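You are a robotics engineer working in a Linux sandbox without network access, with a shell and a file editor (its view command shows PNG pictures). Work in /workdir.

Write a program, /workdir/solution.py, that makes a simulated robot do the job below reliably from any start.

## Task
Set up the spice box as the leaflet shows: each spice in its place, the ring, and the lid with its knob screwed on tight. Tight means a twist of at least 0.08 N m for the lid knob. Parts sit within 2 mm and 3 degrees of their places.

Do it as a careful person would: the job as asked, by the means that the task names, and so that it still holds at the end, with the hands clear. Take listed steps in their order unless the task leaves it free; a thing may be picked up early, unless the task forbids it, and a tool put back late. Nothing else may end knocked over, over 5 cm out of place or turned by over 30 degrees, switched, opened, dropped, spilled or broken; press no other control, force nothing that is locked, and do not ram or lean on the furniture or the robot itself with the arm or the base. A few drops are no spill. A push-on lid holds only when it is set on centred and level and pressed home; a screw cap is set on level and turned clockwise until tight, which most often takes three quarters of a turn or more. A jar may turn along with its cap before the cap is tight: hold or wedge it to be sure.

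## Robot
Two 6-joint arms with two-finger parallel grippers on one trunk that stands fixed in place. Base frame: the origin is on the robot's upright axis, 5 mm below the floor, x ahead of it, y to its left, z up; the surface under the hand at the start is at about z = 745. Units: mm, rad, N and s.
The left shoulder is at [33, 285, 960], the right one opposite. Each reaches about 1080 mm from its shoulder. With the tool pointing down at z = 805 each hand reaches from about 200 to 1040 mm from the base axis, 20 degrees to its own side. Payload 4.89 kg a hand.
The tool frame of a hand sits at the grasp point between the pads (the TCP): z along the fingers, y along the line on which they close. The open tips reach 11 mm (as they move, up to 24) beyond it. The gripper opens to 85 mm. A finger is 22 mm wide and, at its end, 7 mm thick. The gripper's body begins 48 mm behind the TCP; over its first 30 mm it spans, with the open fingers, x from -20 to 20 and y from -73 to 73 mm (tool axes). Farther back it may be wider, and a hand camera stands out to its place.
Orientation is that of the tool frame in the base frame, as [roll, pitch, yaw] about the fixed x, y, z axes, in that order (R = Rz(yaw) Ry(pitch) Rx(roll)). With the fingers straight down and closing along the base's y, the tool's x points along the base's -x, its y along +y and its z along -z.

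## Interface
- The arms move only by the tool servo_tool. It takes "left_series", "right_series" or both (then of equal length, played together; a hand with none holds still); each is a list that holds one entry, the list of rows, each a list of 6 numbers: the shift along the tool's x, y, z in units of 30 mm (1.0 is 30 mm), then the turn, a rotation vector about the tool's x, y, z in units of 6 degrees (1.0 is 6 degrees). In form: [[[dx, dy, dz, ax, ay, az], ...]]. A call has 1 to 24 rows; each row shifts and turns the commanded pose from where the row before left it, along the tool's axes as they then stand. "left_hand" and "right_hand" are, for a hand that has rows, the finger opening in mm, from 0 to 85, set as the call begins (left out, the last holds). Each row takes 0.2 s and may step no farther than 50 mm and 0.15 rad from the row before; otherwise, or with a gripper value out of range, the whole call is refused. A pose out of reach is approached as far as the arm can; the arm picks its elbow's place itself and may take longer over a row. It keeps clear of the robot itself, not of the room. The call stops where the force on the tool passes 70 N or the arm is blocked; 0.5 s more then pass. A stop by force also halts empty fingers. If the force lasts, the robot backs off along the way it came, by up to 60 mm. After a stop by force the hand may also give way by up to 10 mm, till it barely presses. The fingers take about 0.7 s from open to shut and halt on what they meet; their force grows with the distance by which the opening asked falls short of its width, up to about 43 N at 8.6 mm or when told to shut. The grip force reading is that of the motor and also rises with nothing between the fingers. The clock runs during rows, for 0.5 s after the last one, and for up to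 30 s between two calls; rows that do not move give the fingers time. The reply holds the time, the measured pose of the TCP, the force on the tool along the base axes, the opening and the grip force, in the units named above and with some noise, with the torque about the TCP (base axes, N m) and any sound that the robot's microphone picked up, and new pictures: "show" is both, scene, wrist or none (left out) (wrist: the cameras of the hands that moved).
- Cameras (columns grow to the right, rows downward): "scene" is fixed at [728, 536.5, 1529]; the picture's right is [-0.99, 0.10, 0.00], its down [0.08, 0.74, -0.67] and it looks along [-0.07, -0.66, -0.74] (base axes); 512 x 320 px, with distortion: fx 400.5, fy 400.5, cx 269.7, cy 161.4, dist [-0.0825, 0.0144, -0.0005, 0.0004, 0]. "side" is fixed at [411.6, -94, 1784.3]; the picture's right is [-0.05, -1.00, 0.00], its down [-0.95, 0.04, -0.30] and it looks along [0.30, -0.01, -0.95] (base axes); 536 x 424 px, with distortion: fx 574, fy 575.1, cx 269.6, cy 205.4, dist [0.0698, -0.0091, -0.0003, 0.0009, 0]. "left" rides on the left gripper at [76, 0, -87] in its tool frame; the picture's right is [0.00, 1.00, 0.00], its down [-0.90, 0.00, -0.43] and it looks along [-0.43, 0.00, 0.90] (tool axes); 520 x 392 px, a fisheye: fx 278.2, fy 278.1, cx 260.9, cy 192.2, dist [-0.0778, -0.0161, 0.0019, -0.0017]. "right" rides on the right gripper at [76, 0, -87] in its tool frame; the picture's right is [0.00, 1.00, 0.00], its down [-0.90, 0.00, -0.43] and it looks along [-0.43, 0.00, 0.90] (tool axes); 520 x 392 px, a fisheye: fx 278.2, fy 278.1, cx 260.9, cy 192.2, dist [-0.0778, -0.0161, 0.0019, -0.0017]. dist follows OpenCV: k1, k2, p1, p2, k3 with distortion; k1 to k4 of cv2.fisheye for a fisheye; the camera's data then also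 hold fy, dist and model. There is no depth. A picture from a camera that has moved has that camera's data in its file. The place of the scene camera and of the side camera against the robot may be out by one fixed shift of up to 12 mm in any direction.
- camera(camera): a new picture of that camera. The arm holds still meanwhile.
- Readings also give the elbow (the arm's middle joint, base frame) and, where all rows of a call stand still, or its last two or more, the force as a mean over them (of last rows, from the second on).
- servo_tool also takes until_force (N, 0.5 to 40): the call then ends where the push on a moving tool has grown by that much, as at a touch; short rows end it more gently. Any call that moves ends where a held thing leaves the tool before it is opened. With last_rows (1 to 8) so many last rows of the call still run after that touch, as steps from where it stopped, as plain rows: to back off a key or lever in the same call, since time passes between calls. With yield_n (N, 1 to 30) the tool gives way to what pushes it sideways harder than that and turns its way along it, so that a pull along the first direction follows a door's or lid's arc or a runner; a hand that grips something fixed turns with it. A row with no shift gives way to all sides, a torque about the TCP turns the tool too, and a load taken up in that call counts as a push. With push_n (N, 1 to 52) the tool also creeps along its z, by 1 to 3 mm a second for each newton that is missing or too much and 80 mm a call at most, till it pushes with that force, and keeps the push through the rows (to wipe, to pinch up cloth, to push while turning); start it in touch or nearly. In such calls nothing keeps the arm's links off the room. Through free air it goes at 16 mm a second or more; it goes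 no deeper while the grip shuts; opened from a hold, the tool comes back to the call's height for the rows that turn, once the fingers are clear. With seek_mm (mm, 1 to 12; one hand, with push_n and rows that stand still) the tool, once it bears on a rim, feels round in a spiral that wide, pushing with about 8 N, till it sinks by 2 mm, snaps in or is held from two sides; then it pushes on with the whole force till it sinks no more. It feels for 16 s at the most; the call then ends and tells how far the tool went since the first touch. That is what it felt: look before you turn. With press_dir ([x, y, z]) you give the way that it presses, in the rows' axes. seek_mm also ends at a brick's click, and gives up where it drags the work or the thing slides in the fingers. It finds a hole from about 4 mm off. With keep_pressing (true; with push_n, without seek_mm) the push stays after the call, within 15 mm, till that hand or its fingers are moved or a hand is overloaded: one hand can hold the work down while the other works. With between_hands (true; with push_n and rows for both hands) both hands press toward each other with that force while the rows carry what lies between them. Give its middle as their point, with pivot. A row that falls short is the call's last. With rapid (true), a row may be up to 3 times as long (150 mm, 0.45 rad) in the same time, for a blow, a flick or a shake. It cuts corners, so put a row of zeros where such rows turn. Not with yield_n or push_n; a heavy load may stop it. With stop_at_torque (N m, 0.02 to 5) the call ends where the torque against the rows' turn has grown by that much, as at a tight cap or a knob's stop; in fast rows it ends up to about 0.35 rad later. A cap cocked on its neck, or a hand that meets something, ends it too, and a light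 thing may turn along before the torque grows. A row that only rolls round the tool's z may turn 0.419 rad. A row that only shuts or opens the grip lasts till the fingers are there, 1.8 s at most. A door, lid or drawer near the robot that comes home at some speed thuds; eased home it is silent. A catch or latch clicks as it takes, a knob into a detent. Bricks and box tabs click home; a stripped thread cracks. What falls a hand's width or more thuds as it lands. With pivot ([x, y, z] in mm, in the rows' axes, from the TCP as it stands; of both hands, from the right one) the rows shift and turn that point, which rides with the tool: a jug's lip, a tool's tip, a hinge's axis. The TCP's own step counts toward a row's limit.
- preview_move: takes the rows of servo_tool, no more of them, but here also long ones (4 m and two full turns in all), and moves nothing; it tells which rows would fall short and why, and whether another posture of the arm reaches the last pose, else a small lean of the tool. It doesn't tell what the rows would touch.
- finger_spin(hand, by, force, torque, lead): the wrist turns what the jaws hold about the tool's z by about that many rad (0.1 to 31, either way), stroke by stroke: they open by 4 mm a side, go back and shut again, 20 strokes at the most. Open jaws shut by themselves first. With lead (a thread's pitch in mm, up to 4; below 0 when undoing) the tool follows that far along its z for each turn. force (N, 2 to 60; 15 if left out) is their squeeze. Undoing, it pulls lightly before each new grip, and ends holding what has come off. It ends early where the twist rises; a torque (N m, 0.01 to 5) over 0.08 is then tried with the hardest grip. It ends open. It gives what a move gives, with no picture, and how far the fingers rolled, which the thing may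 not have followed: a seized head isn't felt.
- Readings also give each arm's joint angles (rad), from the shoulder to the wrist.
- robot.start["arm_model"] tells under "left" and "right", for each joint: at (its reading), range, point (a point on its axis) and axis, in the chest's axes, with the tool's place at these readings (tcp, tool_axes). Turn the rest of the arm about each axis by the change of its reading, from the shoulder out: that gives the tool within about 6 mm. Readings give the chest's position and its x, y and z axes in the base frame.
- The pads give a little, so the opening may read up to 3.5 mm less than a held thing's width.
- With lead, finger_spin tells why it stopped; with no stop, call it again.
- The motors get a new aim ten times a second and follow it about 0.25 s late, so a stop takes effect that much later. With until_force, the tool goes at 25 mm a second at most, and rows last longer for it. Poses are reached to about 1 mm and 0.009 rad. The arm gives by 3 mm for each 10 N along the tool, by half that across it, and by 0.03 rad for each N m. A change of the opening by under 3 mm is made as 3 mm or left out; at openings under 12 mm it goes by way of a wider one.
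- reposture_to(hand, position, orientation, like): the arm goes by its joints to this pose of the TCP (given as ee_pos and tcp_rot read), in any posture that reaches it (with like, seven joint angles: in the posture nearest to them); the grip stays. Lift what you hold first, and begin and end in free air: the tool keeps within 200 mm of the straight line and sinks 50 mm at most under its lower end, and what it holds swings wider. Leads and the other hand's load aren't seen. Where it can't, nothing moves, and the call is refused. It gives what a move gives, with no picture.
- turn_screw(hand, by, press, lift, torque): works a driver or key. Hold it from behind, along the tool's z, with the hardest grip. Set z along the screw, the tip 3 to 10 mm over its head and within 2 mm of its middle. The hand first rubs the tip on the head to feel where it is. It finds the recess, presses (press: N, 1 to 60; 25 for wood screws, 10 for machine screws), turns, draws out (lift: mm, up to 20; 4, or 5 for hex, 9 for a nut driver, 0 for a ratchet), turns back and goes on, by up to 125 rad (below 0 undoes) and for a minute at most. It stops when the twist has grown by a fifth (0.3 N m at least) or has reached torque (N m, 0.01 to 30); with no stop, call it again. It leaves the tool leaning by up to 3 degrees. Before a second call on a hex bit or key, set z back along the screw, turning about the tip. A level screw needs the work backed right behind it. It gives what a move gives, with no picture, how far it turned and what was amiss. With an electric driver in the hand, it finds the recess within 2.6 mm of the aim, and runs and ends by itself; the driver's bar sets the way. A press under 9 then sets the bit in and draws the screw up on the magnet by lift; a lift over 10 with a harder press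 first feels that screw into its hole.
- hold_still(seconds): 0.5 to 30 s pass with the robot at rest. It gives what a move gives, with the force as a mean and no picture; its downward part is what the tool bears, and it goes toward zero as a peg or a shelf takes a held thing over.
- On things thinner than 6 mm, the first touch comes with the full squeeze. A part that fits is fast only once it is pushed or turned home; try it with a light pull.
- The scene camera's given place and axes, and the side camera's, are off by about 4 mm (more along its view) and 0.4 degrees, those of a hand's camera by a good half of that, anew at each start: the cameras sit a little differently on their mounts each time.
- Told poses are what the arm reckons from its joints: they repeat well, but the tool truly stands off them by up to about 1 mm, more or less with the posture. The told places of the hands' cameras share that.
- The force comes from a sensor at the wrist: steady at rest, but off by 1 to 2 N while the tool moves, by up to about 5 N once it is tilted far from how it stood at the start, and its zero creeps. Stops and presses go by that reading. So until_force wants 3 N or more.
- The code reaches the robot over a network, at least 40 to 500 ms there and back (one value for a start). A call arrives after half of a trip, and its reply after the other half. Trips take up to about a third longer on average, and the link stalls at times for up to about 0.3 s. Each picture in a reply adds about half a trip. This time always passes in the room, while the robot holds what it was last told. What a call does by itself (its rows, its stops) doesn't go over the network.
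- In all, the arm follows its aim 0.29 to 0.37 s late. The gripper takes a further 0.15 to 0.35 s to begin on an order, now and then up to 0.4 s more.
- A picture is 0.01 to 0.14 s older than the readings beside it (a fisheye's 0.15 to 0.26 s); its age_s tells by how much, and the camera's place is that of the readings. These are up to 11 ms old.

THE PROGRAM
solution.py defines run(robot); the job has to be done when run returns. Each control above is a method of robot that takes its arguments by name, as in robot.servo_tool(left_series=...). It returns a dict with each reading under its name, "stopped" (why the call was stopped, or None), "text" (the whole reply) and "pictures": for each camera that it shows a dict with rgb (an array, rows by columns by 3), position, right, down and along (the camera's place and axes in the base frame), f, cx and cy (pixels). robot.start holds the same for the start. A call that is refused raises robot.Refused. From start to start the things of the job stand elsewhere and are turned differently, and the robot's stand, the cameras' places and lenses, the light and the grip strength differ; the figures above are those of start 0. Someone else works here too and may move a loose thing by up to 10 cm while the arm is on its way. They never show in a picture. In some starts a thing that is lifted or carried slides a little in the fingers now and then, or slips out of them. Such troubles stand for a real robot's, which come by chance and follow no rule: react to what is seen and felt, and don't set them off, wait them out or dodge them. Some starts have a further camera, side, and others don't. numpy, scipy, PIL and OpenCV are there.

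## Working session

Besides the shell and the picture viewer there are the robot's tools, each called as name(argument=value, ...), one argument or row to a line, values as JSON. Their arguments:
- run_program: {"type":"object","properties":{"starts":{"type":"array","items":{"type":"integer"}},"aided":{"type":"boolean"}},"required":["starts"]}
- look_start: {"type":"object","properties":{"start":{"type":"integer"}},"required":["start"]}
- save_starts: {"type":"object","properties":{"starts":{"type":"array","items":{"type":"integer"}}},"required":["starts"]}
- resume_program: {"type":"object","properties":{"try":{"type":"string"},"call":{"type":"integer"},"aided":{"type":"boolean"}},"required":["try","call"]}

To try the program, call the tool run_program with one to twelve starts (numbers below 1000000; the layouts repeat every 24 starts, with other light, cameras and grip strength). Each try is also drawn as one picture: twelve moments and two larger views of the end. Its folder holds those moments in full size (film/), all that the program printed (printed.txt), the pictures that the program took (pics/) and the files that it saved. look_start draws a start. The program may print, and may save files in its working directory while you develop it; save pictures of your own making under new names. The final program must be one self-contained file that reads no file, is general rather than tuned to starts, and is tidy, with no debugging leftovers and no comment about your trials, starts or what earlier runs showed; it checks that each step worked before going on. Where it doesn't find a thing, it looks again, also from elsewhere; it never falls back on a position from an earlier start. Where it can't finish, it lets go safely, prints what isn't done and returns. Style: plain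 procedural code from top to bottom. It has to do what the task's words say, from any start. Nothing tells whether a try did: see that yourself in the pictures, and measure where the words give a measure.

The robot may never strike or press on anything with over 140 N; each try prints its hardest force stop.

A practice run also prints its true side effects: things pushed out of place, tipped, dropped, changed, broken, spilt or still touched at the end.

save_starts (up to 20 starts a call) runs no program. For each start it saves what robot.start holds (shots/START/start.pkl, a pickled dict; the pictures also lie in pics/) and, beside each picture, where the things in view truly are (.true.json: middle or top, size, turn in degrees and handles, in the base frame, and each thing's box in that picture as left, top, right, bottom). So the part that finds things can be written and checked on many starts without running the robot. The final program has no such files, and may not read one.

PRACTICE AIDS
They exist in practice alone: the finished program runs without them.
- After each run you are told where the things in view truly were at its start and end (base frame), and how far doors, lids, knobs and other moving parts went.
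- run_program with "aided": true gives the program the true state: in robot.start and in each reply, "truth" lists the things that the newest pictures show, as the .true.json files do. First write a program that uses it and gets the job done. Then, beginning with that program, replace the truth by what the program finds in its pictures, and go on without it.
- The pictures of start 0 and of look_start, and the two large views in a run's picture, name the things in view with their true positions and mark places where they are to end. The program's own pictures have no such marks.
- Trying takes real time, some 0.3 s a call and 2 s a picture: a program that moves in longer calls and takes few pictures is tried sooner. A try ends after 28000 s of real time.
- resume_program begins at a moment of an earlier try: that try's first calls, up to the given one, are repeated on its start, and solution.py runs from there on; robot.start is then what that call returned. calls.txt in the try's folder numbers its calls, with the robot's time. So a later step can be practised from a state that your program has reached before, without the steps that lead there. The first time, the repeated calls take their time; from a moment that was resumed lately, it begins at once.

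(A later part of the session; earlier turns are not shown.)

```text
 [-0.2  0.   0.4] r t 21.1 [ 679.8 -141.   962.4] [ 0.2 12.1  0.1] F [0.18, 0.26, 0.57] T [-0.15, 0.07, 0.04] op 85.2 0.0 []
move err [-0.6  0.4  0.5] r t 22.9 [ 659.4 -140.6  872.5] [-0.2  0.1  0.2] F [0.78, 0.76, -0.14] T [-0.09, 0.0, 0.0] op 85.2 0.1 []
move err [ 0.5  0.  -0.5] r t 26.4 [ 660.5 -141.   896.5] [-0.2 -0.1 80. ] F [0.15, 0.01, 0.01] T [0.01, 0.01, -0.03] op 85.2 0.1 []
move err [ 0.6  0.1 -0.2] r t 31.6 [ 660.6 -140.9  896.8] [  0.  -0. -80.] F [0.0, 0.68, 0.07] T [-0.11, 0.0, -0.01] op 85.2 0.0 []
move err [-0.1 -0.1  0.4] r t 35.1 [ 639.9 -141.1  937.4] [ -0.1 -14.8   0. ] F [-0.1, 0.46, 0.17] T [-0.08, 0.01, -0.04] op 85.2 0.2 []
move err [-0.9 -0.4 -0.6] r t 37.9 [ 499.1 -420.4  999.4] [ 0.1 -0.3 -0. ] F [-0.39, -0.22, 0.42] T [-0.03, 0.08, 0.0] op 85.2 0.1 []
move err [-0.3  0.1 -0.8] l t 41.7 [909.3 197.5 905.7] [ -0.4  -4.7 -12.1] F [0.44, -0.23, 0.03] T [-0.02, -0.02, -0.02] op 70.3 0.0 []
move err [ 0.   0.2 -0.2] l t 43.5 [917.8 149.8 871.5] [ -0.5  -5.2 -12.1] F [0.3, -0.05, 0.08] T [-0.05, 0.05, 0.02] op 70.3 0.1 []
move err [0.4 1.  0.1] l t 47.4 [ 450.4  421.  1050.1] [-0.1  0.1  0. ] F [-1.03, 0.43, 0.17] T [0.05, 0.04, 0.0] op 70.3 0.2 []
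move err [-0.1 -0.1  0. ] r t 51.2 [803.9  90.3 905.2] [ 2.1 -9.6 21.8] F [0.57, 0.6, 0.81] T [0.01, 0.05, 0.01] op 70.3 0.2 []
move err [0.2 0.2 0.2] r t 53.0 [840.5  56.7 870.9] [  1.9 -10.1  21.9] F [0.12, 0.33, 0.44] T [0.0, 0.0, 0.0] op 70.3 0.1 []
move err [-0.6  0.  -0.3] r t 56.1 [ 782.9 -315.9  906.7] [ 0.1 -0.1  3. ] F [0.03, -0.01, 0.03] T [-0.11, 0.11, -0.02] op 70.3 0.0 []
move err [ 0.1 -0.1 -0.8] r t 57.9 [ 801.1 -360.1  871.2] [0.1 0.  3.4] F [0.1, 0.05, 0.46] T [-0.06, -0.06, 0.01] op 70.3 0.1 []
move err [ 0.   0.2 -0.4] r t 60.3 [ 787.5 -161.6  906.6] [-0.2 -0.  11.1] F [0.27, 0.97, 0.37] T [-0.03, 0.03, -0.02] op 70.3 0.1 []
move err [-0.3 -0.2 -0.4] r t 62.2 [ 810.7 -203.2  871.6] [-0.2 -0.  11.1] F [0.63, 0.58, 0.32] T [-0.09, 0.05, 0.01] op 70.3 0.1 []
move err [ 0.  -0.1 -0.1] r t 64.8 [ 612.8 -334.9  906.9] [-0.1  0.2  3.2] F [-0.47, 0.2, 0.28] T [-0.12, 0.08, 0.02] op 70.3 0.1 []
move err [ 0.4 -0.7 -0.2] r t 66.6 [ 630.4 -379.7  871.8] [0.4 0.  2.7] F [0.28, 0.33, 0.5] T [-0.14, -0.01, -0.01] op 70.3 0.0 []
move err [-0.3  0.1 -0.2] r t 70.5 [626.4 162.7 906.8] [ 0.1  0.  29.5] F [-0.01, 1.06, 0.62] T [-0.16, -0.01, -0.01] op 70.3 0.1 []
move err [0.  0.  0.6] r t 72.3 [662.  131.  872.6] [ 0.1  0.  30. ] F [0.4, 0.59, 0.45] T [-0.08, 0.04, 0.02] op 70.3 0.1 []

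start 28: the program ran to its end; ended at 68 s after 51 calls; force stops 0; side effects: none; picture: runs/010_start28/film.png
truly, at the start (base frame, mm): spice tin middle [681.0, -170.0, 784.0], turned -81.0 degrees; salt cup middle [809.0, 79.0, 777.0], turned 99.0 degrees; turmeric cup middle [813.0, -90.0, 777.0], turned 19.0 degrees; mustard cup middle [878.0, -341.0, 777.0], turned 99.0 degrees; chilli cup middle [854.0, 174.0, 775.0], turned -10.0 degrees; coriander cup middle [937.0, -448.0, 777.0], turned 167.0 degrees; cardamom cup middle [800.0, -15.0, 777.0], turned 96.0 degrees; clove cup middle [864.0, -257.0, 777.0], turned 99.0 degrees; sealing ring middle [619.0, 80.0, 764.0], turned 89.0 degrees; glazed lid middle [718.0, -445.0, 774.0], turned 170.0 degrees; lid knob middle [826.0, -185.0, 771.0], turned 123.0 degrees; napkin middle [704.0, 334.0, 773.0], its own corners [[832.0, 312.0, 749.0], [707.0, 323.0, 749.0], [648.0, 270.0, 749.0], [715.0, 439.0, 751.0]], 20% lying open; spice board middle [732.0, -162.0, 753.0], turned -81.0 degrees; bearing ring middle [547.0, 528.0, 753.0], turned 99.0 degrees
truly, at the end (base frame, mm): spice tin middle [681.0, -170.0, 784.0], turned -81.0 degrees; salt cup middle [809.0, 79.0, 777.0], turned 99.0 degrees; turmeric cup middle [813.0, -90.0, 777.0], turned 19.0 degrees; mustard cup middle [878.0, -341.0, 777.0], turned 99.0 degrees; chilli cup middle [854.0, 174.0, 775.0], turned -10.0 degrees; coriander cup middle [937.0, -448.0, 777.0], turned 167.0 degrees; cardamom cup middle [800.0, -15.0, 777.0], turned 96.0 degrees; clove cup middle [864.0, -257.0, 777.0], turned 99.0 degrees; sealing ring middle [619.0, 80.0, 764.0], turned 89.0 degrees; glazed lid middle [718.0, -445.0,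 774.0], turned 170.0 degrees; lid knob middle [826.0, -185.0, 771.0], turned 123.0 degrees; napkin middle [704.0, 334.0, 773.0], its own corners [[832.0, 312.0, 749.0], [707.0, 323.0, 749.0], [648.0, 270.0, 749.0], [715.0, 439.0, 751.0]], 20% lying open; spice board middle [732.0, -162.0, 753.0], turned -81.0 degrees; pump cover middle [463.0, 515.0, 761.0], turned 99.0 degrees; pump impeller middle [379.0, 502.0, 764.0], turned 119.0 degrees; bearing ring middle [547.0, 528.0, 753.0], turned 99.0 degrees
  0.7] r t 20.2 [ 700.8 -170.4  973.7] [ 0.1 12.1  0. ] F [-0.88, -0.48, -0.09] T [0.04, -0.09, 0.0] op 85.1 0.0 []
move err [-0.2  0.   0.8] r t 21.9 [ 680.8 -170.   883.8] [ 0.  -0.1 -0. ] F [0.65, 0.0, -0.15] T [0.05, 0.02, 0.0] op 85.1 0.1 []
move err [0.2 0.  0.2] r t 25.2 [ 681.2 -170.   908.2] [-0.3 -0.  80. ] F [-0.24, -0.1, -0.14] T [0.02, -0.04, -0.01] op 85.1 0.1 []
move err [ 0.1 -0.2  0.1] r t 30.3 [ 681.1 -170.2  908.1] [ -0.    0.  -80.1] F [-0.11, -0.1, -0.29] T [0.02, 0.0, 0.0] op 85.1 0.0 []
move err [0.3 0.1 0.4] r t 33.6 [ 661.3 -169.9  948.4] [ -0.1 -14.7   0.1] F [0.62, -0.33, -0.1] T [0.07, 0.12, 0.02] op 85.1 0.0 []
move err [ 1.  -0.4  0.1] r t 36.3 [ 501.  -420.4 1000.1] [0.2 0.  0.3] F [-0.52, -0.42, 0.1] T [-0.03, 0.05, 0.0] op 85.1 0.0 []
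move err [-0.5  0.2 -0.7] l t 39.5 [848.2 221.3 917.3] [ -0.    0.2 -12. ] F [0.34, -0.53, -0.18] T [0.02, -0.03, -0.02] op 70.3 0.1 []
move err [-0.2 -0.3 -0.2] l t 41.2 [853.8 173.7 882.8] [  0.1  -0.  -12.1] F [-0.05, -0.44, 0.01] T [0.0, -0.06, -0.02] op 70.3 0.1 []
move err [ 0.2 -0.3 -0.1] l t 44.7 [ 450.2  419.7 1049.9] [ 0.1 -0.  -0.2] F [-0.99, 0.25, -0.13] T [0.01, -0.07, -0.02] op 70.3 0.0 []
move err [ 0.1 -0.1  0. ] r t 47.6 [ 843.  -214.6  918. ] [ 0.1 -0.2  7.8] F [0.33, 0.0, 0.32] T [-0.01, -0.03, 0.02] op 70.3 0.1 []
move err [-0.1 -0.2 -0.2] r t 49.3 [ 863.9 -257.2  882.8] [-0.1  0.1  8.3] F [0.22, -0.27, 0.38] T [-0.03, -0.02, 0.03] op 70.3 0.0 []
move err [-0.3 -0.4  0.2] r t 52.2 [767.4 109.7 917.7] [ 1.  -5.1 23.4] F [0.16, 0.16, 0.32] T [0.09, 0.08, 0.02] op 70.3 0.0 []
move err [-0.5  0.2 -0.4] r t 53.9 [801.7  76.2 882.3] [ 1.1 -4.9 23.8] F [0.38, -0.24, 0.49] T [0.04, 0.06, 0.01] op 70.3 0.1 []
move err [0.5 0.2 0.3] r t 56.2 [ 802.5 -143.9  918.3] [ 0.1  0.2 12. ] F [-0.28, -0.57, 0.05] T [0.02, 0.01, 0.01] op 70.3 0.0 []
move err [0.1 0.2 0.1] r t 57.9 [ 826.1 -184.8  883.1] [ 0.1  0.2 12. ] F [-0.1, 0.09, -0.27] T [-0.04, -0.02, 0.0] op 70.3 0.2 []
move err [-0.6  0.1  0.3] r t 60.4 [ 703.6 -399.5  918.3] [-0.3 -0.1 -1.6] F [-0.31, -0.64, 0.42] T [0.09, -0.02, 0.02] op 70.3 0.2 []
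move err [0.2 0.1 0.3] r t 62.1 [ 718.2 -444.9  883.3] [ 0.1 -0.2 -1.6] F [0.25, -0.26, -0.13] T [0.01, 0.0, -0.01] op 70.3 0.0 []
move err [-0.9  0.3  0.3] r t 65.8 [583.  112.2 918.3] [-0.  -0.1 29.3] F [-0.12, 0.36, 0.1] T [-0.02, 0.02, 0.02] op 70.3 0.1 []
move err [ 0.  -0.1  0.2] r t 67.5 [619.   79.9 883.2] [ 0.1  0.  29.3] F [0.01, -0.31, 0.2] T [0.02, -0.07, 0.01] op 70.3 0.1 []

start 32: the program ran to its end; ended at 75 s after 51 calls; force stops 0; side effects: none; picture: runs/010_start32/film.png
truly, at the start (base frame, mm): spice tin middle [732.0, -168.0, 770.0], turned -88.0 degrees; salt cup middle [889.0, 64.0, 763.0], turned 92.0 degrees; turmeric cup middle [896.0, -106.0, 763.0], turned 92.0 degrees; mustard cup middle [907.0, -361.0, 763.0], turned 92.0 degrees; chilli cup middle [870.0, 167.0, 763.0], turned 56.0 degrees; coriander cup middle [971.0, -446.0, 760.0], turned -93.0 degrees; cardamom cup middle [879.0, -29.0, 763.0], turned 157.0 degrees; clove cup middle [903.0, -276.0, 763.0], turned 92.0 degrees; sealing ring middle [709.0, 122.0, 750.0], turned 178.0 degrees; glazed lid middle [742.0, -408.0, 760.0], turned 92.0 degrees; lid knob middle [887.0, -169.0, 757.0], turned 89.0 degrees; napkin middle [829.0, 328.0, 759.0], its own corners [[953.0, 288.0, 734.0], [830.0, 316.0, 734.0], [765.0, 271.0, 734.0], [854.0, 429.0, 736.0]], 20% lying open; spice board middle [783.0, -166.0, 739.0], turned -88.0 degrees; pump cover middle [614.0, 539.0, 747.0], turned 91.0 degrees; pump impeller middle [529.0, 538.0, 750.0], turned 111.0 degrees; bearing ring middle [699.0, 541.0, 739.0], turned 91.0 degrees
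truly, at the end (base frame, mm): spice tin middle [732.0, -168.0, 770.0], turned -88.0 degrees; salt cup middle [889.0, 64.0, 763.0], turned 92.0 degrees; turmeric cup middle [896.0, -106.0, 763.0], turned 92.0 degrees; mustard cup middle [907.0, -361.0, 763.0], turned 92.0 degrees; chilli cup middle [870.0, 167.0, 763.0], turned 56.0 degrees; coriander cup middle [971.0, -446.0, 760.0], turned -93.0 degrees; cardamom cup middle [879.0, -29.0, 763.0], turned 157.0 degrees; clove cup middle [903.0, -276.0, 763.0], turned 92.0 degrees; sealing ring middle [709.0, 122.0, 750.0], turned 178.0 degrees; glazed lid middle [742.0, -408.0, 760.0], turned 92.0 degrees; lid knob middle [887.0, -169.0, 757.0], turned 89.0 degrees; napkin middle [829.0, 328.0, 759.0], its own corners [[953.0, 288.0, 734.0], [830.0, 316.0, 734.0], [765.0, 271.0, 734.0], [854.0, 429.0, 736.0]], 20% lying open; spice board middle [783.0, -166.0, 739.0], turned -88.0 degrees; pump impeller middle [529.0, 538.0, 750.0], turned 111.0 degrees; pump cover middle [614.0, 539.0, 747.0], turned 91.0 degrees; bearing ring middle [699.0, 541.0, 739.0], turned 91.0 degrees
 r t 21.6 [ 751.7 -168.4  958.8] [-0.1 12.1  0.2] F [-0.19, -0.5, -0.04] T [-0.11, 0.02, 0.02] op 85.1 0.1 []
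move err [ 0.1 -0.1  0.3] r t 23.7 [ 732.1 -168.1  869.3] [ 0.2 -0.2  0.2] F [0.85, 0.28, -0.21] T [0.01, 0.1, 0.01] op 85.1 0.0 []
move err [0.3 0.  0.1] r t 27.3 [ 732.3 -168.   894.1] [ 0.1 -0.1 79.9] F [-0.26, 0.11, -0.41] T [-0.02, 0.0, -0.01] op 85.1 0.0 []
move err [ 0.3 -0.2  0. ] r t 32.7 [ 732.3 -168.2  894. ] [ -0.3  -0.  -80. ] F [0.16, 0.69, -0.43] T [-0.12, 0.03, 0.0] op 85.1 0.1 []
move err [ 0.4 -0.2 -0.4] r t 36.3 [ 712.4 -168.2  933.6] [ -0.1 -15.1  -0.2] F [-0.1, 1.34, -0.14] T [-0.19, 0.01, -0.07] op 85.1 0.1 []
move err [-0.5 -0.1 -0.2] r t 39.2 [ 945.9 -400.6  903.3] [-0.1 -5.  -1.3] F [-0.18, 0.93, -0.03] T [-0.16, -0.06, -0.02] op 70.3 0.0 []
move err [-0.2 -0.3 -0.4] r t 41.2 [ 963.4 -446.2  868.3] [-0.1 -5.  -1.3] F [0.0, 0.68, 0.27] T [-0.14, -0.05, -0.02] op 70.3 0.1 []
move err [ 0.1 -1.   0.1] r t 45.0 [ 500.1 -421.  1000.1] [ 0.1  0.1 -0. ] F [-0.89, 0.47, -0.4] T [-0.07, -0.04, 0.0] op 70.3 0.0 []
move err [-0.5  1.  -0.6] l t 48.5 [864.3 215.1 903.4] [  0.   -0.  -12.2] F [0.58, -0.6, 0.13] T [0.05, -0.08, -0.01] op 70.3 0.0 []
move err [0.5 0.3 0. ] l t 50.5 [870.5 167.3 869. ] [  0.   -0.  -12.2] F [0.29, -0.02, 0.13] T [-0.02, 0.09, 0.0] op 70.3 0.0 []
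move err [-0.9 -1.2  0.6] l t 54.2 [ 449.1  418.8 1050.6] [0.1 0.  0.1] F [-0.75, 0.33, -0.42] T [0.06, 0.03, -0.01] op 70.3 0.1 []
move err [-0.5  0.4  1.4] r t 57.8 [869.8 -65.7 905.4] [ 0.2 -0.1 14.4] F [-0.6, 0.5, -0.07] T [0.04, -0.17, 0.01] op 70.3 0.1 []
move err [-0.2  0.   1.2] r t 59.8 [ 895.8 -106.   870.2] [ 0.2 -0.1 14.4] F [-0.17, 0.43, 0.33] T [-0.05, 0.0, 0.0] op 70.3 0.0 []
move err [-0.1  0.   0.8] r t 61.8 [ 863.  -128.   904.8] [-0.1 -0.  11.9] F [-0.13, 0.06, -0.08] T [-0.04, 0.04, 0.0] op 70.3 0.0 []
move err [0.3 0.5 0.4] r t 63.8 [ 887.3 -168.5  869.4] [-0.1  0.1 11.9] F [0.12, 0.46, -0.15] T [-0.12, 0.0, 0.01] op 70.3 0.1 []
move err [ 0.4 -0.8 -0.1] r t 66.6 [ 726.8 -364.   903.9] [-0.2 -0.   0.8] F [-0.05, -0.06, 0.23] T [-0.08, 0.06, 0.0] op 70.3 0.1 []
move err [ 0.1 -0.2 -0.1] r t 68.6 [ 742.1 -408.2  868.9] [0.3 0.  0.8] F [-0.17, 0.39, 0.02] T [-0.09, -0.06, 0.0] op 70.3 0.0 []
move err [0.1 0.5 0.2] r t 72.6 [674.8 155.2 904.2] [ 0.3  0.2 27.8] F [-0.03, 0.44, 0.09] T [0.03, -0.02, 0.0] op 70.3 0.0 []
move err [-0.1  0.4  0.8] r t 74.7 [708.9 122.4 869.8] [-0.  -0.2 27.8] F [-0.22, 0.22, 0.26] T [-0.03, -0.05, -0.01] op 70.3 0.1 []

start 33: the program ran to its end; ended at 65 s after 49 calls; force stops 0; side effects: none; picture: runs/010_start33/film.png
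truly, at the start (base frame, mm): spice tin middle [673.0, -282.0, 769.0], turned -96.0 degrees; salt cup middle [864.0, -77.0, 762.0], turned 84.0 degrees; turmeric cup middle [845.0, -246.0, 762.0], turned 84.0 degrees; mustard cup middle [816.0, -499.0, 762.0], turned 84.0 degrees; chilli cup middle [873.0, 8.0, 762.0], turned 84.0 degrees; coriander cup middle [868.0, -607.0, 758.0], turned 12.0 degrees; cardamom cup middle [854.0, -161.0, 762.0], turned 84.0 degrees; clove cup middle [826.0, -415.0, 762.0], turned 84.0 degrees; sealing ring middle [654.0, -21.0, 749.0], turned 165.0 degrees; glazed lid middle [633.0, -549.0, 759.0], turned -103.0 degrees; lid knob middle [835.0, -330.0, 756.0], turned 84.0 degrees; napkin middle [826.0, 193.0, 758.0], its own corners [[943.0, 138.0, 733.0], [825.0, 181.0, 733.0], [755.0, 145.0, 733.0], [863.0, 291.0, 735.0]], 20% lying open; spice board middle [724.0, -287.0, 738.0], turned -96.0 degrees; pump cover middle [639.0, 431.0, 746.0], turned 84.0 degrees; bearing ring middle [724.0, 421.0, 738.0], turned 84.0 degrees; pump impeller middle [555.0, 440.0, 749.0], turned 104.0 degrees
truly, at the end (base frame, mm): spice tin middle [673.0, -282.0, 769.0], turned -96.0 degrees; salt cup middle [864.0, -77.0, 762.0], turned 84.0 degrees; turmeric cup middle [845.0, -246.0, 762.0], turned 84.0 degrees; mustard cup middle [816.0, -499.0, 762.0], turned 84.0 degrees; chilli cup middle [873.0, 8.0, 762.0], turned 84.0 degrees; coriander cup middle [868.0, -607.0, 758.0], turned 12.0 degrees; cardamom cup middle [854.0, -161.0, 762.0], turned 84.0 degrees; clove cup middle [826.0, -415.0, 762.0], turned 84.0 degrees; sealing ring middle [654.0, -21.0, 749.0], turned 165.0 degrees; glazed lid middle [633.0, -549.0, 759.0],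 turned -103.0 degrees; lid knob middle [835.0, -330.0, 756.0], turned 84.0 degrees; napkin middle [826.0, 193.0, 758.0], its own corners [[943.0, 138.0, 733.0], [825.0, 181.0, 733.0], [755.0, 145.0, 733.0], [863.0, 291.0, 735.0]], 20% lying open; spice board middle [724.0, -287.0, 738.0], turned -96.0 degrees; pump impeller middle [555.0, 440.0, 749.0], turned 104.0 degrees; pump cover middle [639.0, 431.0, 746.0], turned 84.0 degrees; spray arm middle [578.0, 639.0, 741.0], turned -96.0 degrees
980. ] [  3.9 -17.9  25. ] F [1.73, 0.38, -0.53] T [0.07, 0.05, 0.02] op 85.2 0.1 []
reach 687.5200553450568
move err [ 0.4 -0.6 -0.5] r t 18.4 [680.4 149.4 979.5] [  7.9 -19.2  44.5] F [0.93, 0.29, -0.83] T [0.01, 0.12, 0.02] op 85.2 0.1 []
move err [-0.1 -0.2  0.8] r t 21.9 [ 692.9 -282.2  958.8] [-0.1 12.1 -0.1] F [0.89, -1.15, 0.47] T [0.12, 0.12, -0.02] op 85.2 0.1 []
move err [-0.2 -0.2  0.5] r t 23.9 [ 672.8 -282.2  868.5] [-0.   0.  -0.1] F [1.24, 0.07, -0.69] T [0.01, 0.09, 0.0] op 85.2 0.0 []
move err [-0.1 -0.2  0.7] r t 27.4 [ 672.9 -282.2  893.7] [-0.2  0.1 80. ] F [0.73, -0.55, -0.77] T [0.1, 0.11, -0.01] op 85.2 0.1 []
move err [ 0.1 -0.2  0.4] r t 32.6 [ 673.1 -282.2  893.4] [  0.1   0.1 -79.9] F [1.07, 0.1, -0.65] T [-0.01, 0.15, 0.0] op 85.2 0.2 []
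move err [ 0.4 -0.3  0.4] r t 36.1 [ 653.4 -282.3  933.4] [  0.3 -14.9  -0. ] F [0.6, -0.02, -0.87] T [0.03, 0.02, 0.0] op 85.2 0.1 []
move err [-0.5  0.3  0.2] r t 39.4 [ 859.8 -559.9  903.2] [ 0.1 -0.  -9.3] F [0.84, -0.39, -0.41] T [0.04, 0.11, 0.0] op 69.9 0.0 []
move err [0.4 0.  0.7] r t 41.5 [ 868.4 -607.   868.7] [ 0.1 -0.  -9.3] F [1.14, -0.93, -0.51] T [0.11, 0.19, 0.0] op 70.5 0.1 []
move err [-0.3 -0.1  0.1] r t 43.8 [ 804.  -453.1  903.1] [-0.2  0.1 -3.8] F [0.83, 0.25, -0.4] T [0.07, 0.11, 0.0] op 69.9 0.1 []
move err [-0.4  0.4  0.1] r t 45.6 [ 815.6 -498.6  868.1] [-0.2 -0.1 -4.3] F [1.23, -0.37, -0.45] T [0.0, 0.15, 0.0] op 70.5 0.1 []
move err [-1.3 -0.1  0. ] r t 48.7 [ 828.2 -120.5  903. ] [ 0.  -0.2 12.8] F [0.55, -0.11, -0.48] T [0.12, 0.06, 0.0] op 70.5 0.0 []
move err [-0.4  0.3 -0.2] r t 50.6 [ 853.6 -160.7  867.8] [ 0.  -0.1 12.8] F [1.08, -0.26, -0.32] T [-0.03, 0.11, -0.01] op 70.5 0.0 []
move err [-0.1 -0.5  0.1] r t 52.7 [ 816.3 -286.9  903.1] [-0.1 -0.   4.6] F [0.42, -1.04, -0.49] T [0.07, 0.12, -0.01] op 70.5 0.1 []
move err [0.1 0.  0.1] r t 54.7 [ 835.1 -330.   868.1] [-0.1 -0.   4.7] F [1.05, -0.88, -0.36] T [0.17, 0.16, -0.01] op 70.5 0.0 []
move err [-0.4 -0.5 -0.1] r t 57.4 [ 624.7 -502.7  902.9] [-0.  0. -9.] F [-0.03, -0.67, -0.65] T [0.05, 0.07, 0.0] op 70.5 0.0 []
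move err [-0.1  0.4 -0.2] r t 59.3 [ 632.9 -548.6  867.8] [-0.  0. -9.] F [0.83, -0.27, -0.51] T [-0.06, 0.14, -0.01] op 70.5 0.1 []
move err [-1.5  0.1  0.9] r t 63.2 [620.7  14.3 903.9] [ 0.4  0.1 23.7] F [0.64, 0.42, -0.15] T [-0.01, 0.2, -0.01] op 70.5 0.0 []
move err [ 0.  -1.   0.2] r t 65.1 [654.  -22.  868.2] [-0.3 -0.1 23.7] F [1.29, -0.34, -0.53] T [0.03, 0.11, 0.01] op 70.5 0.0 []

start 37: the program ran to its end; ended at 58 s after 49 calls; force stops 0; side effects: none; picture: runs/010_start37/film.png
truly, at the start (base frame, mm): spice tin middle [694.0, -28.0, 780.0], turned -80.0 degrees; salt cup middle [801.0, 216.0, 773.0], turned -77.0 degrees; turmeric cup middle [828.0, 61.0, 773.0], turned -104.0 degrees; mustard cup middle [894.0, -195.0, 773.0], turned 100.0 degrees; chilli cup middle [803.0, 307.0, 773.0], turned 100.0 degrees; coriander cup middle [977.0, -306.0, 770.0], turned -89.0 degrees; cardamom cup middle [833.0, 140.0, 773.0], turned 100.0 degrees; clove cup middle [879.0, -111.0, 773.0], turned 100.0 degrees; sealing ring middle [651.0, 209.0, 760.0], turned 100.0 degrees; glazed lid middle [737.0, -264.0, 771.0], turned 100.0 degrees; lid knob middle [847.0, -50.0, 768.0], turned 113.0 degrees; napkin middle [716.0, 470.0, 770.0], its own corners [[844.0, 449.0, 745.0], [719.0, 459.0, 745.0], [660.0, 405.0, 745.0], [726.0, 575.0, 747.0]], 20% lying open; spice board middle [745.0, -18.0, 749.0], turned -80.0 degrees; pump cover middle [473.0, 650.0, 757.0], turned 99.0 degrees
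truly, at the end (base frame, mm): spice tin middle [694.0, -28.0, 780.0], turned -80.0 degrees; salt cup middle [801.0, 216.0, 773.0], turned -77.0 degrees; turmeric cup middle [828.0, 61.0, 773.0], turned -104.0 degrees; mustard cup middle [894.0, -195.0, 773.0], turned 100.0 degrees; chilli cup middle [803.0, 307.0, 773.0], turned 100.0 degrees; coriander cup middle [977.0, -306.0, 770.0], turned -89.0 degrees; cardamom cup middle [833.0, 140.0, 773.0], turned 100.0 degrees; clove cup middle [879.0, -111.0, 773.0], turned 100.0 degrees; sealing ring middle [651.0, 209.0, 760.0], turned 100.0 degrees; glazed lid middle [737.0, -264.0, 771.0], turned 100.0 degrees; lid knob middle [847.0, -50.0, 768.0], turned 113.0 degrees; spice board middle [745.0, -18.0, 749.0], turned -80.0 degrees; napkin middle [716.0, 470.0, 770.0], its own corners [[844.0, 449.0, 745.0], [719.0, 459.0, 745.0], [660.0, 405.0, 745.0], [726.0, 575.0, 747.0]], 20% lying open; pump cover middle [473.0, 650.0, 757.0], turned 99.0 degrees; pump impeller middle [390.0, 636.0, 760.0], turned 119.0 degrees; spice box leaflet middle [1002.0, 28.0, 877.0], turned -80.0 degrees
79.8] [  3.6 -17.7  24.7] F [0.37, 0.27, 0.31] T [-0.04, -0.09, -0.01] op 85.1 0.0 []
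reach 687.5200553450568
move err [ 0.  -0.4  0.1] r t 16.7 [680.  149.6 980.1] [  8.1 -19.1  44.8] F [-0.32, -0.23, -0.75] T [0.07, -0.06, 0.02] op 85.1 0.1 []
move err [-0.5 -0.1  0.8] r t 19.4 [713.5 -28.1 969.8] [ 0. 12.  0.] F [-1.24, 1.31, 0.32] T [-0.32, -0.18, 0.07] op 85.1 0.1 []
move err [-0.6  0.4  1. ] r t 21.1 [693.4 -27.6 880. ] [-0.1  0.  -0. ] F [0.04, 1.06, -0.24] T [-0.14, -0.15, 0.02] op 85.1 0.1 []
move err [0.1 0.  0.4] r t 24.4 [694.1 -28.  904.4] [-0.1 -0.1 80. ] F [-0.25, 0.38, -0.45] T [-0.07, -0.04, 0.0] op 85.1 0.1 []
move err [0.2 0.1 0.3] r t 29.4 [694.2 -27.9 904.3] [ -0.3   0.  -79.9] F [-0.29, 0.51, -0.1] T [-0.01, 0.01, 0.01] op 85.1 0.0 []
move err [-0.2 -0.1  0.4] r t 32.7 [673.8 -28.1 944.4] [ -0.  -15.3  -0.1] F [-0.18, -0.07, -0.66] T [0.03, -0.06, -0.01] op 85.1 0.0 []
move err [-0.  -0.  -0.7] r t 35.6 [ 947.7 -263.4  912.8] [ 0.3 -5.1  4.9] F [-0.55, -0.16, 0.6] T [-0.02, -0.05, 0.01] op 70.3 0.0 []
move err [-0.2 -0.  -0.2] r t 37.2 [ 962.1 -307.3  877.5] [  0.4 -10.2   5. ] F [-0.04, -0.09, -0.18] T [-0.07, -0.1, -0.01] op 70.3 0.1 []
move err [0.1 0.3 0.1] r t 39.7 [853.3 -70.9 914.1] [ 0.2  0.  14.5] F [-0.48, 0.91, 0.54] T [-0.11, -0.03, 0.0] op 70.3 0.1 []
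move err [ 0.2 -0.8  0. ] r t 41.4 [ 879.2 -111.8  879. ] [ 0.2  0.  14.5] F [0.09, 0.43, 0.14] T [-0.1, 0.03, 0.0] op 70.3 0.1 []
move err [-0.3  0.   0.2] r t 43.0 [ 870.7 -153.5  914.2] [-0.1  0.1 10.7] F [-0.69, 0.05, 0.21] T [-0.02, -0.05, -0.01] op 70.3 0.1 []
move err [ 0.6 -0.1  0. ] r t 44.7 [ 894.6 -195.1  879. ] [-0.1  0.1 10.7] F [0.0, 0.64, 0.14] T [-0.09, 0.0, 0.01] op 70.3 0.1 []
move err [-0.1  0.1  0.4] r t 47.0 [819.  -11.6 914.4] [-0.1  0.2 17.6] F [-0.25, 0.91, 0.13] T [-0.18, 0.1, -0.01] op 70.3 0.1 []
move err [-0.4  0.   0.2] r t 48.7 [846.6 -50.  879.2] [-0.1 -0.1 17.6] F [-0.06, 0.65, -0.26] T [-0.14, -0.07, 0.03] op 70.3 0.1 []
move err [-0.4  0.7  0.2] r t 51.0 [ 714.7 -221.2  914.2] [-0.   0.1  9.1] F [-1.0, -0.01, -0.15] T [-0.06, -0.02, -0.02] op 70.3 0.1 []
move err [ 0.1  0.6 -0.5] r t 52.6 [ 737.1 -263.4  878.5] [0.1 0.  9.1] F [-0.31, 0.37, -0.42] T [-0.13, -0.04, 0.01] op 70.3 0.1 []
move err [ 0.9 -0.1  0.7] r t 56.1 [614.9 238.6 914.7] [ 0.1  0.  32.5] F [-0.62, 0.56, 0.48] T [0.05, -0.06, 0.01] op 70.3 0.0 []
move err [0.5 0.1 0.4] r t 57.8 [651.5 209.1 879.4] [ 0.2  0.1 32.5] F [-0.21, 0.53, -0.36] T [-0.08, -0.03, 0.01] op 70.3 0.1 []

start 39: the program ran to its end; ended at 74 s after 51 calls; force stops 0; side effects: none; picture: runs/010_start39/film.png
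truly, at the start (base frame, mm): spice tin middle [684.0, -144.0, 777.0], turned -92.0 degrees; salt cup middle [861.0, 74.0, 770.0], turned 88.0 degrees; turmeric cup middle [837.0, -91.0, 770.0], turned -138.0 degrees; mustard cup middle [843.0, -351.0, 770.0], turned 88.0 degrees; chilli cup middle [840.0, 168.0, 770.0], turned -2.0 degrees; coriander cup middle [901.0, -465.0, 766.0], turned 180.0 degrees; cardamom cup middle [857.0, -11.0, 770.0], turned 88.0 degrees; clove cup middle [846.0, -266.0, 770.0], turned 88.0 degrees; sealing ring middle [695.0, 96.0, 757.0], turned 88.0 degrees; glazed lid middle [674.0, -384.0, 767.0], turned 88.0 degrees; lid knob middle [823.0, -181.0, 764.0], turned 113.0 degrees; napkin middle [804.0, 340.0, 766.0], its own corners [[925.0, 293.0, 741.0], [804.0, 328.0, 741.0], [736.0, 287.0, 741.0], [834.0, 440.0, 743.0]], 20% lying open; spice board middle [736.0, -146.0, 746.0], turned -92.0 degrees; knurled nut middle [766.0, 557.0, 750.0], turned 88.0 degrees; bearing ring middle [686.0, 560.0, 746.0], turned 88.0 degrees; pump cover middle [601.0, 564.0, 754.0], turned 88.0 degrees
truly, at the end (base frame, mm): spice tin middle [684.0, -144.0, 777.0], turned -92.0 degrees; salt cup middle [861.0, 74.0, 770.0], turned 88.0 degrees; turmeric cup middle [837.0, -91.0, 770.0], turned -138.0 degrees; mustard cup middle [843.0, -351.0, 770.0], turned 88.0 degrees; chilli cup middle [840.0, 168.0, 770.0], turned -2.0 degrees; coriander cup middle [901.0, -465.0, 766.0], turned 180.0 degrees; cardamom cup middle [857.0, -11.0, 770.0], turned 88.0 degrees; clove cup middle [846.0, -266.0, 770.0], turned 88.0 degrees; sealing ring middle [695.0, 96.0, 757.0], turned 88.0 degrees; glazed lid middle [674.0, -384.0, 767.0], turned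 88.0 degrees; lid knob middle [823.0, -181.0, 764.0], turned 113.0 degrees; spice board middle [736.0, -146.0, 746.0], turned -92.0 degrees; napkin middle [804.0, 340.0, 766.0], its own corners [[925.0, 293.0, 741.0], [804.0, 328.0, 741.0], [736.0, 287.0, 741.0], [834.0, 440.0, 743.0]], 20% lying open; pump impeller middle [516.0, 568.0, 757.0], turned 108.0 degrees; pump cover middle [601.0, 564.0, 754.0], turned 88.0 degrees; spice box leaflet middle [997.0, -158.0, 873.0], turned -92.0 degrees
 [-0.6 -0.1 -0.9] r t 21.6 [ 703.4 -144.1  965.1] [-0. 12. -0.] F [-0.14, 0.67, 0.01] T [-0.23, 0.03, 0.05] op 85.0 0.0 []
move err [-0.2 -0.2  0.1] r t 23.6 [ 683.8 -144.2  876.1] [0.1 0.1 0.1] F [0.72, 0.97, -0.51] T [-0.16, 0.02, 0.01] op 85.0 0.1 []
move err [ 0.1 -0.1 -0.1] r t 27.1 [ 684.1 -144.1  900.9] [ 0.1  0.1 79.7] F [-0.4, 0.3, 0.27] T [-0.07, -0.12, 0.02] op 85.0 0.2 []
move err [0.1 0.1 0. ] r t 32.5 [ 684.1 -143.9  901. ] [ -0.1  -0.  -79.9] F [0.12, 0.55, -0.11] T [-0.09, 0.0, 0.01] op 85.0 0.1 []
move err [0.1 0.  0.1] r t 36.1 [ 664.1 -144.   941.1] [ -0.1 -15.    0.2] F [0.23, 0.06, -0.31] T [-0.02, 0.06, -0.02] op 85.0 0.0 []
move err [-0.2  0.3 -0.8] r t 39.3 [ 887.5 -419.2  910.2] [ 0.  -0.3 -2.2] F [0.34, 0.24, 0.39] T [-0.11, -0.03, 0.01] op 70.6 0.0 []
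move err [ 0.2  0.1 -0.6] r t 41.3 [ 901.2 -464.9  875.4] [ 0.1 -0.  -2.2] F [-0.19, 0.67, -0.02] T [-0.15, -0.07, -0.01] op 70.6 0.0 []
move err [ 0.  -0.5 -0.2] r t 44.6 [ 500.  -420.5  999.8] [0.2 0.1 0.1] F [-0.4, 0.86, 0.18] T [-0.16, 0.17, 0.0] op 70.6 0.1 []
move err [-0.6 -0.2 -0.8] l t 47.9 [834.5 215.  910.2] [  0.    0.2 -12.4] F [0.59, -0.05, 0.1] T [-0.07, 0.03, 0.02] op 70.6 0.0 []
move err [0.5 0.2 0.3] l t 49.9 [840.5 168.2 876.3] [  0.    0.2 -12.4] F [0.25, 0.25, -0.04] T [-0.06, 0.04, 0.02] op 70.6 0.1 []
move err [-0.6  0.7 -1.5] l t 53.7 [ 449.4  420.7 1048.5] [ 0.1 -0.4 -0. ] F [-0.73, 0.17, 0.15] T [0.06, 0.05, 0.02] op 70.6 0.0 []
move err [-0.4 -0.1  0. ] r t 57.2 [809.7 -52.  911. ] [-0.3 -0.  16.2] F [0.66, 1.14, 0.17] T [-0.11, 0.02, 0.01] op 70.6 0.1 []
move err [0.6 0.2 0. ] r t 59.1 [837.6 -90.8 876. ] [ 0.1  0.2 16.2] F [0.66, 0.61, -0.07] T [-0.14, 0.09, 0.01] op 70.6 0.0 []
move err [-0.3 -0.1  0.6] r t 61.1 [ 798.5 -140.3  911.6] [ 0.1  0.1 12.3] F [0.05, 0.61, -0.18] T [-0.17, 0.15, 0.01] op 70.6 0.0 []
move err [0.6 0.  0. ] r t 63.1 [ 823.6 -181.   876. ] [ 0.1  0.1 12.3] F [0.11, 0.64, -0.24] T [-0.1, -0.03, 0.02] op 70.6 0.1 []
move err [-0.9  0.5 -0.7] r t 65.7 [ 656.3 -339.2  910.3] [-0.1 -0.2  2.4] F [-0.32, 0.61, -0.15] T [-0.14, 0.13, 0.02] op 70.6 0.1 []
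move err [-0.6 -0.4 -0.3] r t 67.7 [ 673.4 -384.4  875.7] [-0.1 -0.1  2.4] F [0.16, 0.57, 0.01] T [-0.18, -0.03, 0.01] op 70.6 0.0 []
move err [1.3 0.3 0.8] r t 71.5 [662.3 129.4 911.8] [ 0.2 -0.2 27.2] F [0.39, 1.36, 0.16] T [-0.05, 0.07, 0.02] op 70.6 0.0 []
move err [ 0.8  0.  -0.1] r t 73.4 [695.8  96.  875.9] [ 0.2 -0.2 27.2] F [0.56, 1.17, -0.13] T [-0.2, 0.04, 0.0] op 70.6 0.0 []

start 42: the program ran to its end; ended at 58 s after 49 calls; force stops 0; side effects: none; picture: runs/010_start42/film.png
truly, at the start (base frame, mm): spice tin middle [754.0, -170.0, 770.0], turned -88.0 degrees; salt cup middle [913.0, 61.0, 763.0], turned 92.0 degrees; turmeric cup middle [919.0, -109.0, 763.0], turned 92.0 degrees; mustard cup middle [936.0, -382.0, 763.0], turned 176.0 degrees; chilli cup middle [931.0, 160.0, 763.0], turned 149.0 degrees; coriander cup middle [993.0, -474.0, 760.0], turned -118.0 degrees; cardamom cup middle [916.0, -24.0, 763.0], turned 92.0 degrees; clove cup middle [925.0, -279.0, 763.0], turned 92.0 degrees; sealing ring middle [725.0, 92.0, 750.0], turned 115.0 degrees; glazed lid middle [768.0, -487.0, 760.0], turned -93.0 degrees; lid knob middle [922.0, -194.0, 757.0], turned 92.0 degrees; spice board middle [806.0, -168.0, 739.0], turned -88.0 degrees
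truly, at the end (base frame, mm): spice tin middle [754.0, -170.0, 770.0], turned -88.0 degrees; salt cup middle [913.0, 61.0, 763.0], turned 92.0 degrees; turmeric cup middle [919.0, -109.0, 763.0], turned 92.0 degrees; mustard cup middle [936.0, -382.0, 763.0], turned 176.0 degrees; chilli cup middle [931.0, 160.0, 763.0], turned 149.0 degrees; coriander cup middle [993.0, -474.0, 760.0], turned -118.0 degrees; cardamom cup middle [916.0, -24.0, 763.0], turned 92.0 degrees; clove cup middle [925.0, -279.0, 763.0], turned 92.0 degrees; sealing ring middle [725.0, 92.0, 750.0], turned 115.0 degrees; glazed lid middle [768.0, -487.0, 760.0], turned -93.0 degrees; lid knob middle [922.0, -194.0, 757.0], turned 92.0 degrees; napkin middle [830.0, 322.0, 759.0], its own corners [[955.0, 287.0, 734.0], [832.0, 310.0, 734.0], [768.0, 263.0, 734.0], [852.0, 425.0, 736.0]], 20% lying open; spice board middle [806.0, -168.0, 739.0], turned -88.0 degrees; pump impeller middle [524.0, 523.0, 750.0], turned 113.0 degrees; pump cover middle [609.0, 527.0, 747.0], turned 93.0 degrees; bearing ring middle [694.0, 531.0, 739.0], turned 93.0 degrees
3  20.2 979.7] [  4.  -17.5  24.8] F [0.85, 0.93, 0.32] T [-0.06, -0.04, -0.03] op 85.1 0.0 []
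reach 687.5200553450568
move err [-0.2  0.2  0.2] r t 16.2 [679.8 150.2 980.2] [  7.6 -18.9  44.4] F [-0.11, 0.9, 0.28] T [-0.06, 0.03, -0.02] op 85.1 0.0 []
move err [ 0.7  0.2 -0.7] r t 18.8 [ 774.7 -169.8  958.3] [-0.1 12.   0.1] F [-0.09, -1.26, -0.38] T [0.05, 0.01, -0.02] op 85.1 0.0 []
move err [0.1 0.3 0.2] r t 20.4 [ 754.1 -169.7  869.2] [-0.1  0.1  0.2] F [0.67, -0.5, -0.72] T [0.08, 0.07, 0.01] op 85.1 0.0 []
move err [-0.1  0.3  0. ] r t 23.7 [ 753.9 -169.7  894. ] [ 0.2 -0.  79.7] F [-0.22, -0.42, -0.49] T [0.08, -0.07, -0.01] op 85.1 0.2 []
move err [0.  0.3 0. ] r t 28.7 [ 754.  -169.7  894. ] [  0.1   0.2 -79.8] F [0.14, -0.36, -0.27] T [0.06, 0.02, 0.0] op 85.1 0.1 []
move err [ 0.   0.  -0.6] r t 31.9 [ 734.  -170.   933.4] [ -0.1 -14.9   0.2] F [-0.17, 0.25, 0.15] T [0.04, -0.07, 0.0] op 85.1 0.0 []
move err [-0.2 -0.5 -0.2] r t 34.8 [ 969.2 -428.5  903.3] [-0.  -5.2 -2.3] F [-0.05, -0.24, 0.23] T [0.01, 0.01, 0.0] op 70.4 0.1 []
move err [ 0.2  0.  -0.3] r t 36.4 [ 978.5 -473.4  867.4] [  0.  -10.2  -2.2] F [0.18, -0.04, 0.02] T [-0.02, 0.02, 0.0] op 70.4 0.1 []
move err [0.2 0.6 0.2] r t 38.8 [ 905.2 -235.4  904.2] [-0.  -0.   6.3] F [-0.23, 0.1, 0.06] T [0.1, 0.03, -0.01] op 70.4 0.1 []
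move err [ 0.3 -0.4 -0.3] r t 40.4 [ 925.3 -279.4  868.7] [-0.  -0.   6.3] F [0.02, -0.27, -0.31] T [0.01, 0.01, 0.01] op 70.4 0.0 []
move err [ 0.6 -0.   0.2] r t 43.0 [869.    8.2 902.4] [ 1.5 -9.9 17.2] F [-0.04, 0.39, 0.06] T [0.03, -0.05, 0.0] op 70.4 0.0 []
move err [-0.   0.  -0.4] r t 44.7 [901.9 -28.4 867.3] [ 1.6 -9.8 17.4] F [0.2, 0.26, 0.13] T [-0.09, -0.05, -0.01] op 70.4 0.0 []
move err [-0.1 -0.2  0.3] r t 46.5 [ 899.1 -152.6  904.3] [-0.1 -0.1 10.5] F [-0.43, -0.72, -0.07] T [0.01, 0.01, 0.0] op 70.4 0.0 []
move err [0.1 0.2 0.3] r t 48.2 [ 922.1 -193.8  869.3] [-0. -0. 10.] F [0.22, -0.38, -0.18] T [0.02, 0.01, 0.0] op 70.4 0.0 []
move err [-0.5 -0.2  0.5] r t 50.9 [ 755.5 -441.3  904.5] [-0.2 -0.1 -3.5] F [-0.4, -0.66, -0.14] T [0.03, 0.07, 0.0] op 70.4 0.1 []
move err [ 0.3 -0.1 -0.3] r t 52.5 [ 768.3 -487.1  868.7] [-0.   0.2 -3.9] F [0.28, -0.55, -0.21] T [0.03, 0.06, 0.01] op 70.4 0.1 []
move err [-0.3  0.1  1.2] r t 56.3 [691.3 125.8 905.2] [ 0.2 -0.3 26.3] F [0.04, 0.3, 0.06] T [0.05, -0.03, 0.0] op 70.4 0.0 []
move err [0.9 0.  0.3] r t 57.9 [725.9  92.  869.3] [ 0.   0.1 26.2] F [0.2, -0.23, -0.27] T [0.0, 0.01, 0.01] op 70.4 0.1 []

start 44: the program ran to its end; ended at 71 s after 51 calls; force stops 0; side effects: none; picture: runs/010_start44/film.png
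truly, at the start (base frame, mm): spice tin middle [704.0, -170.0, 773.0], turned -104.0 degrees; salt cup middle [922.0, 7.0, 766.0], turned 76.0 degrees; turmeric cup middle [880.0, -158.0, 766.0], turned 76.0 degrees; mustard cup middle [816.0, -405.0, 766.0], turned 76.0 degrees; chilli cup middle [933.0, 96.0, 766.0], turned -91.0 degrees; coriander cup middle [780.0, -529.0, 766.0], turned 42.0 degrees; cardamom cup middle [901.0, -76.0, 766.0], turned 76.0 degrees; clove cup middle [837.0, -323.0, 766.0], turned 76.0 degrees; sealing ring middle [744.0, 114.0, 753.0], turned -10.0 degrees; glazed lid middle [629.0, -467.0, 764.0], turned 164.0 degrees; lid knob middle [677.0, -328.0, 761.0], turned -65.0 degrees; spice board middle [754.0, -183.0, 742.0], turned -104.0 degrees; spice box leaflet middle [1008.0, -248.0, 870.0], turned -104.0 degrees
truly, at the end (base frame, mm): spice tin middle [704.0, -170.0, 773.0], turned -104.0 degrees; salt cup middle [922.0, 7.0, 766.0], turned 76.0 degrees; turmeric cup middle [880.0, -158.0, 766.0], turned 76.0 degrees; mustard cup middle [816.0, -405.0, 766.0], turned 76.0 degrees; chilli cup middle [933.0, 96.0, 766.0], turned -91.0 degrees; coriander cup middle [780.0, -529.0, 766.0], turned 42.0 degrees; cardamom cup middle [901.0, -76.0, 766.0], turned 76.0 degrees; clove cup middle [837.0, -323.0, 766.0], turned 76.0 degrees; sealing ring middle [744.0, 114.0, 753.0], turned -10.0 degrees; glazed lid middle [629.0, -467.0, 764.0], turned 164.0 degrees; lid knob middle [677.0, -328.0, 761.0], turned -65.0 degrees; napkin middle [921.0, 279.0, 763.0], its own corners [[1031.0, 208.0, 738.0], [919.0, 267.0, 738.0], [845.0, 242.0, 738.0], [972.0, 371.0, 740.0]], 20% lying open; spice board middle [754.0, -183.0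, 742.0], turned -104.0 degrees; pump impeller middle [688.0, 561.0, 753.0], turned 96.0 degrees; bearing ring middle [852.0, 519.0, 742.0], turned 76.0 degrees; pump cover middle [770.0, 540.0, 750.0], turned 76.0 degrees
11.7  0.1] F [-1.4, -0.72, -1.01] T [-0.01, -0.14, 0.02] op 85.1 0.0 []
move err [ 0.3 -0.7  0.2] r t 22.5 [ 704.3 -170.7  872.2] [-0.3 -0.   0.1] F [0.09, -0.17, -0.49] T [-0.05, -0.12, 0.03] op 85.1 0.0 []
move err [ 0.6 -0.5  0.5] r t 25.9 [ 704.6 -170.5  897.5] [-0.1 -0.3 80. ] F [-0.75, -0.33, -0.95] T [0.06, -0.13, 0.0] op 85.1 0.0 []
move err [ 0.5 -0.7  0. ] r t 31.2 [ 704.5 -170.7  897. ] [ -0.2   0.1 -80. ] F [-0.49, -0.51, -0.77] T [0.04, -0.11, 0.01] op 85.1 0.1 []
move err [ 0.  -0.3 -0.2] r t 34.6 [ 684.  -170.3  936.8] [ -0.1 -14.8   0.1] F [0.16, -0.32, -0.71] T [0.0, 0.0, 0.02] op 85.1 0.1 []
move err [0.2 0.2 0.1] r t 37.5 [ 500.2 -419.8 1000.1] [-0.  -0.   0.2] F [-1.12, -0.73, -0.35] T [0.03, -0.05, 0.01] op 85.1 0.1 []
move err [ 0.3 -0.5 -0.6] l t 41.3 [902.   60.3 904.6] [ -1.4  -9.7 -17.9] F [0.32, -0.36, 0.1] T [-0.04, 0.02, -0.01] op 70.3 0.1 []
move err [ 0.4 -0.2  0.4] l t 43.1 [901.5  13.6 869.5] [ -2.4 -14.9 -17.8] F [-0.22, -0.14, 0.04] T [0.07, -0.03, 0.01] op 70.3 0.0 []
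move err [-0.7 -0.7 -1. ] l t 47.4 [ 449.3  419.3 1049. ] [-0.2 -0.2  0. ] F [-0.52, 0.3, -0.21] T [0.08, -0.02, -0.01] op 70.3 0.1 []
move err [-0.2  0.2 -0.6] r t 50.1 [ 817.9 -279.3  906.4] [-0.1 -0.   5. ] F [0.03, -0.11, -0.37] T [0.02, -0.21, 0.01] op 70.3 0.1 []
move err [ 0.3 -0.5  0. ] r t 52.0 [ 837.3 -323.5  872. ] [-0.  -0.   5.1] F [-0.32, -0.23, -0.56] T [-0.02, -0.08, 0.02] op 70.3 0.0 []
move err [ 0.4 -0.1  0.1] r t 54.4 [ 856.1 -117.4  907.1] [ 0.1  0.1 12.3] F [-0.62, -0.13, -0.01] T [0.08, -0.14, 0.02] op 70.3 0.1 []
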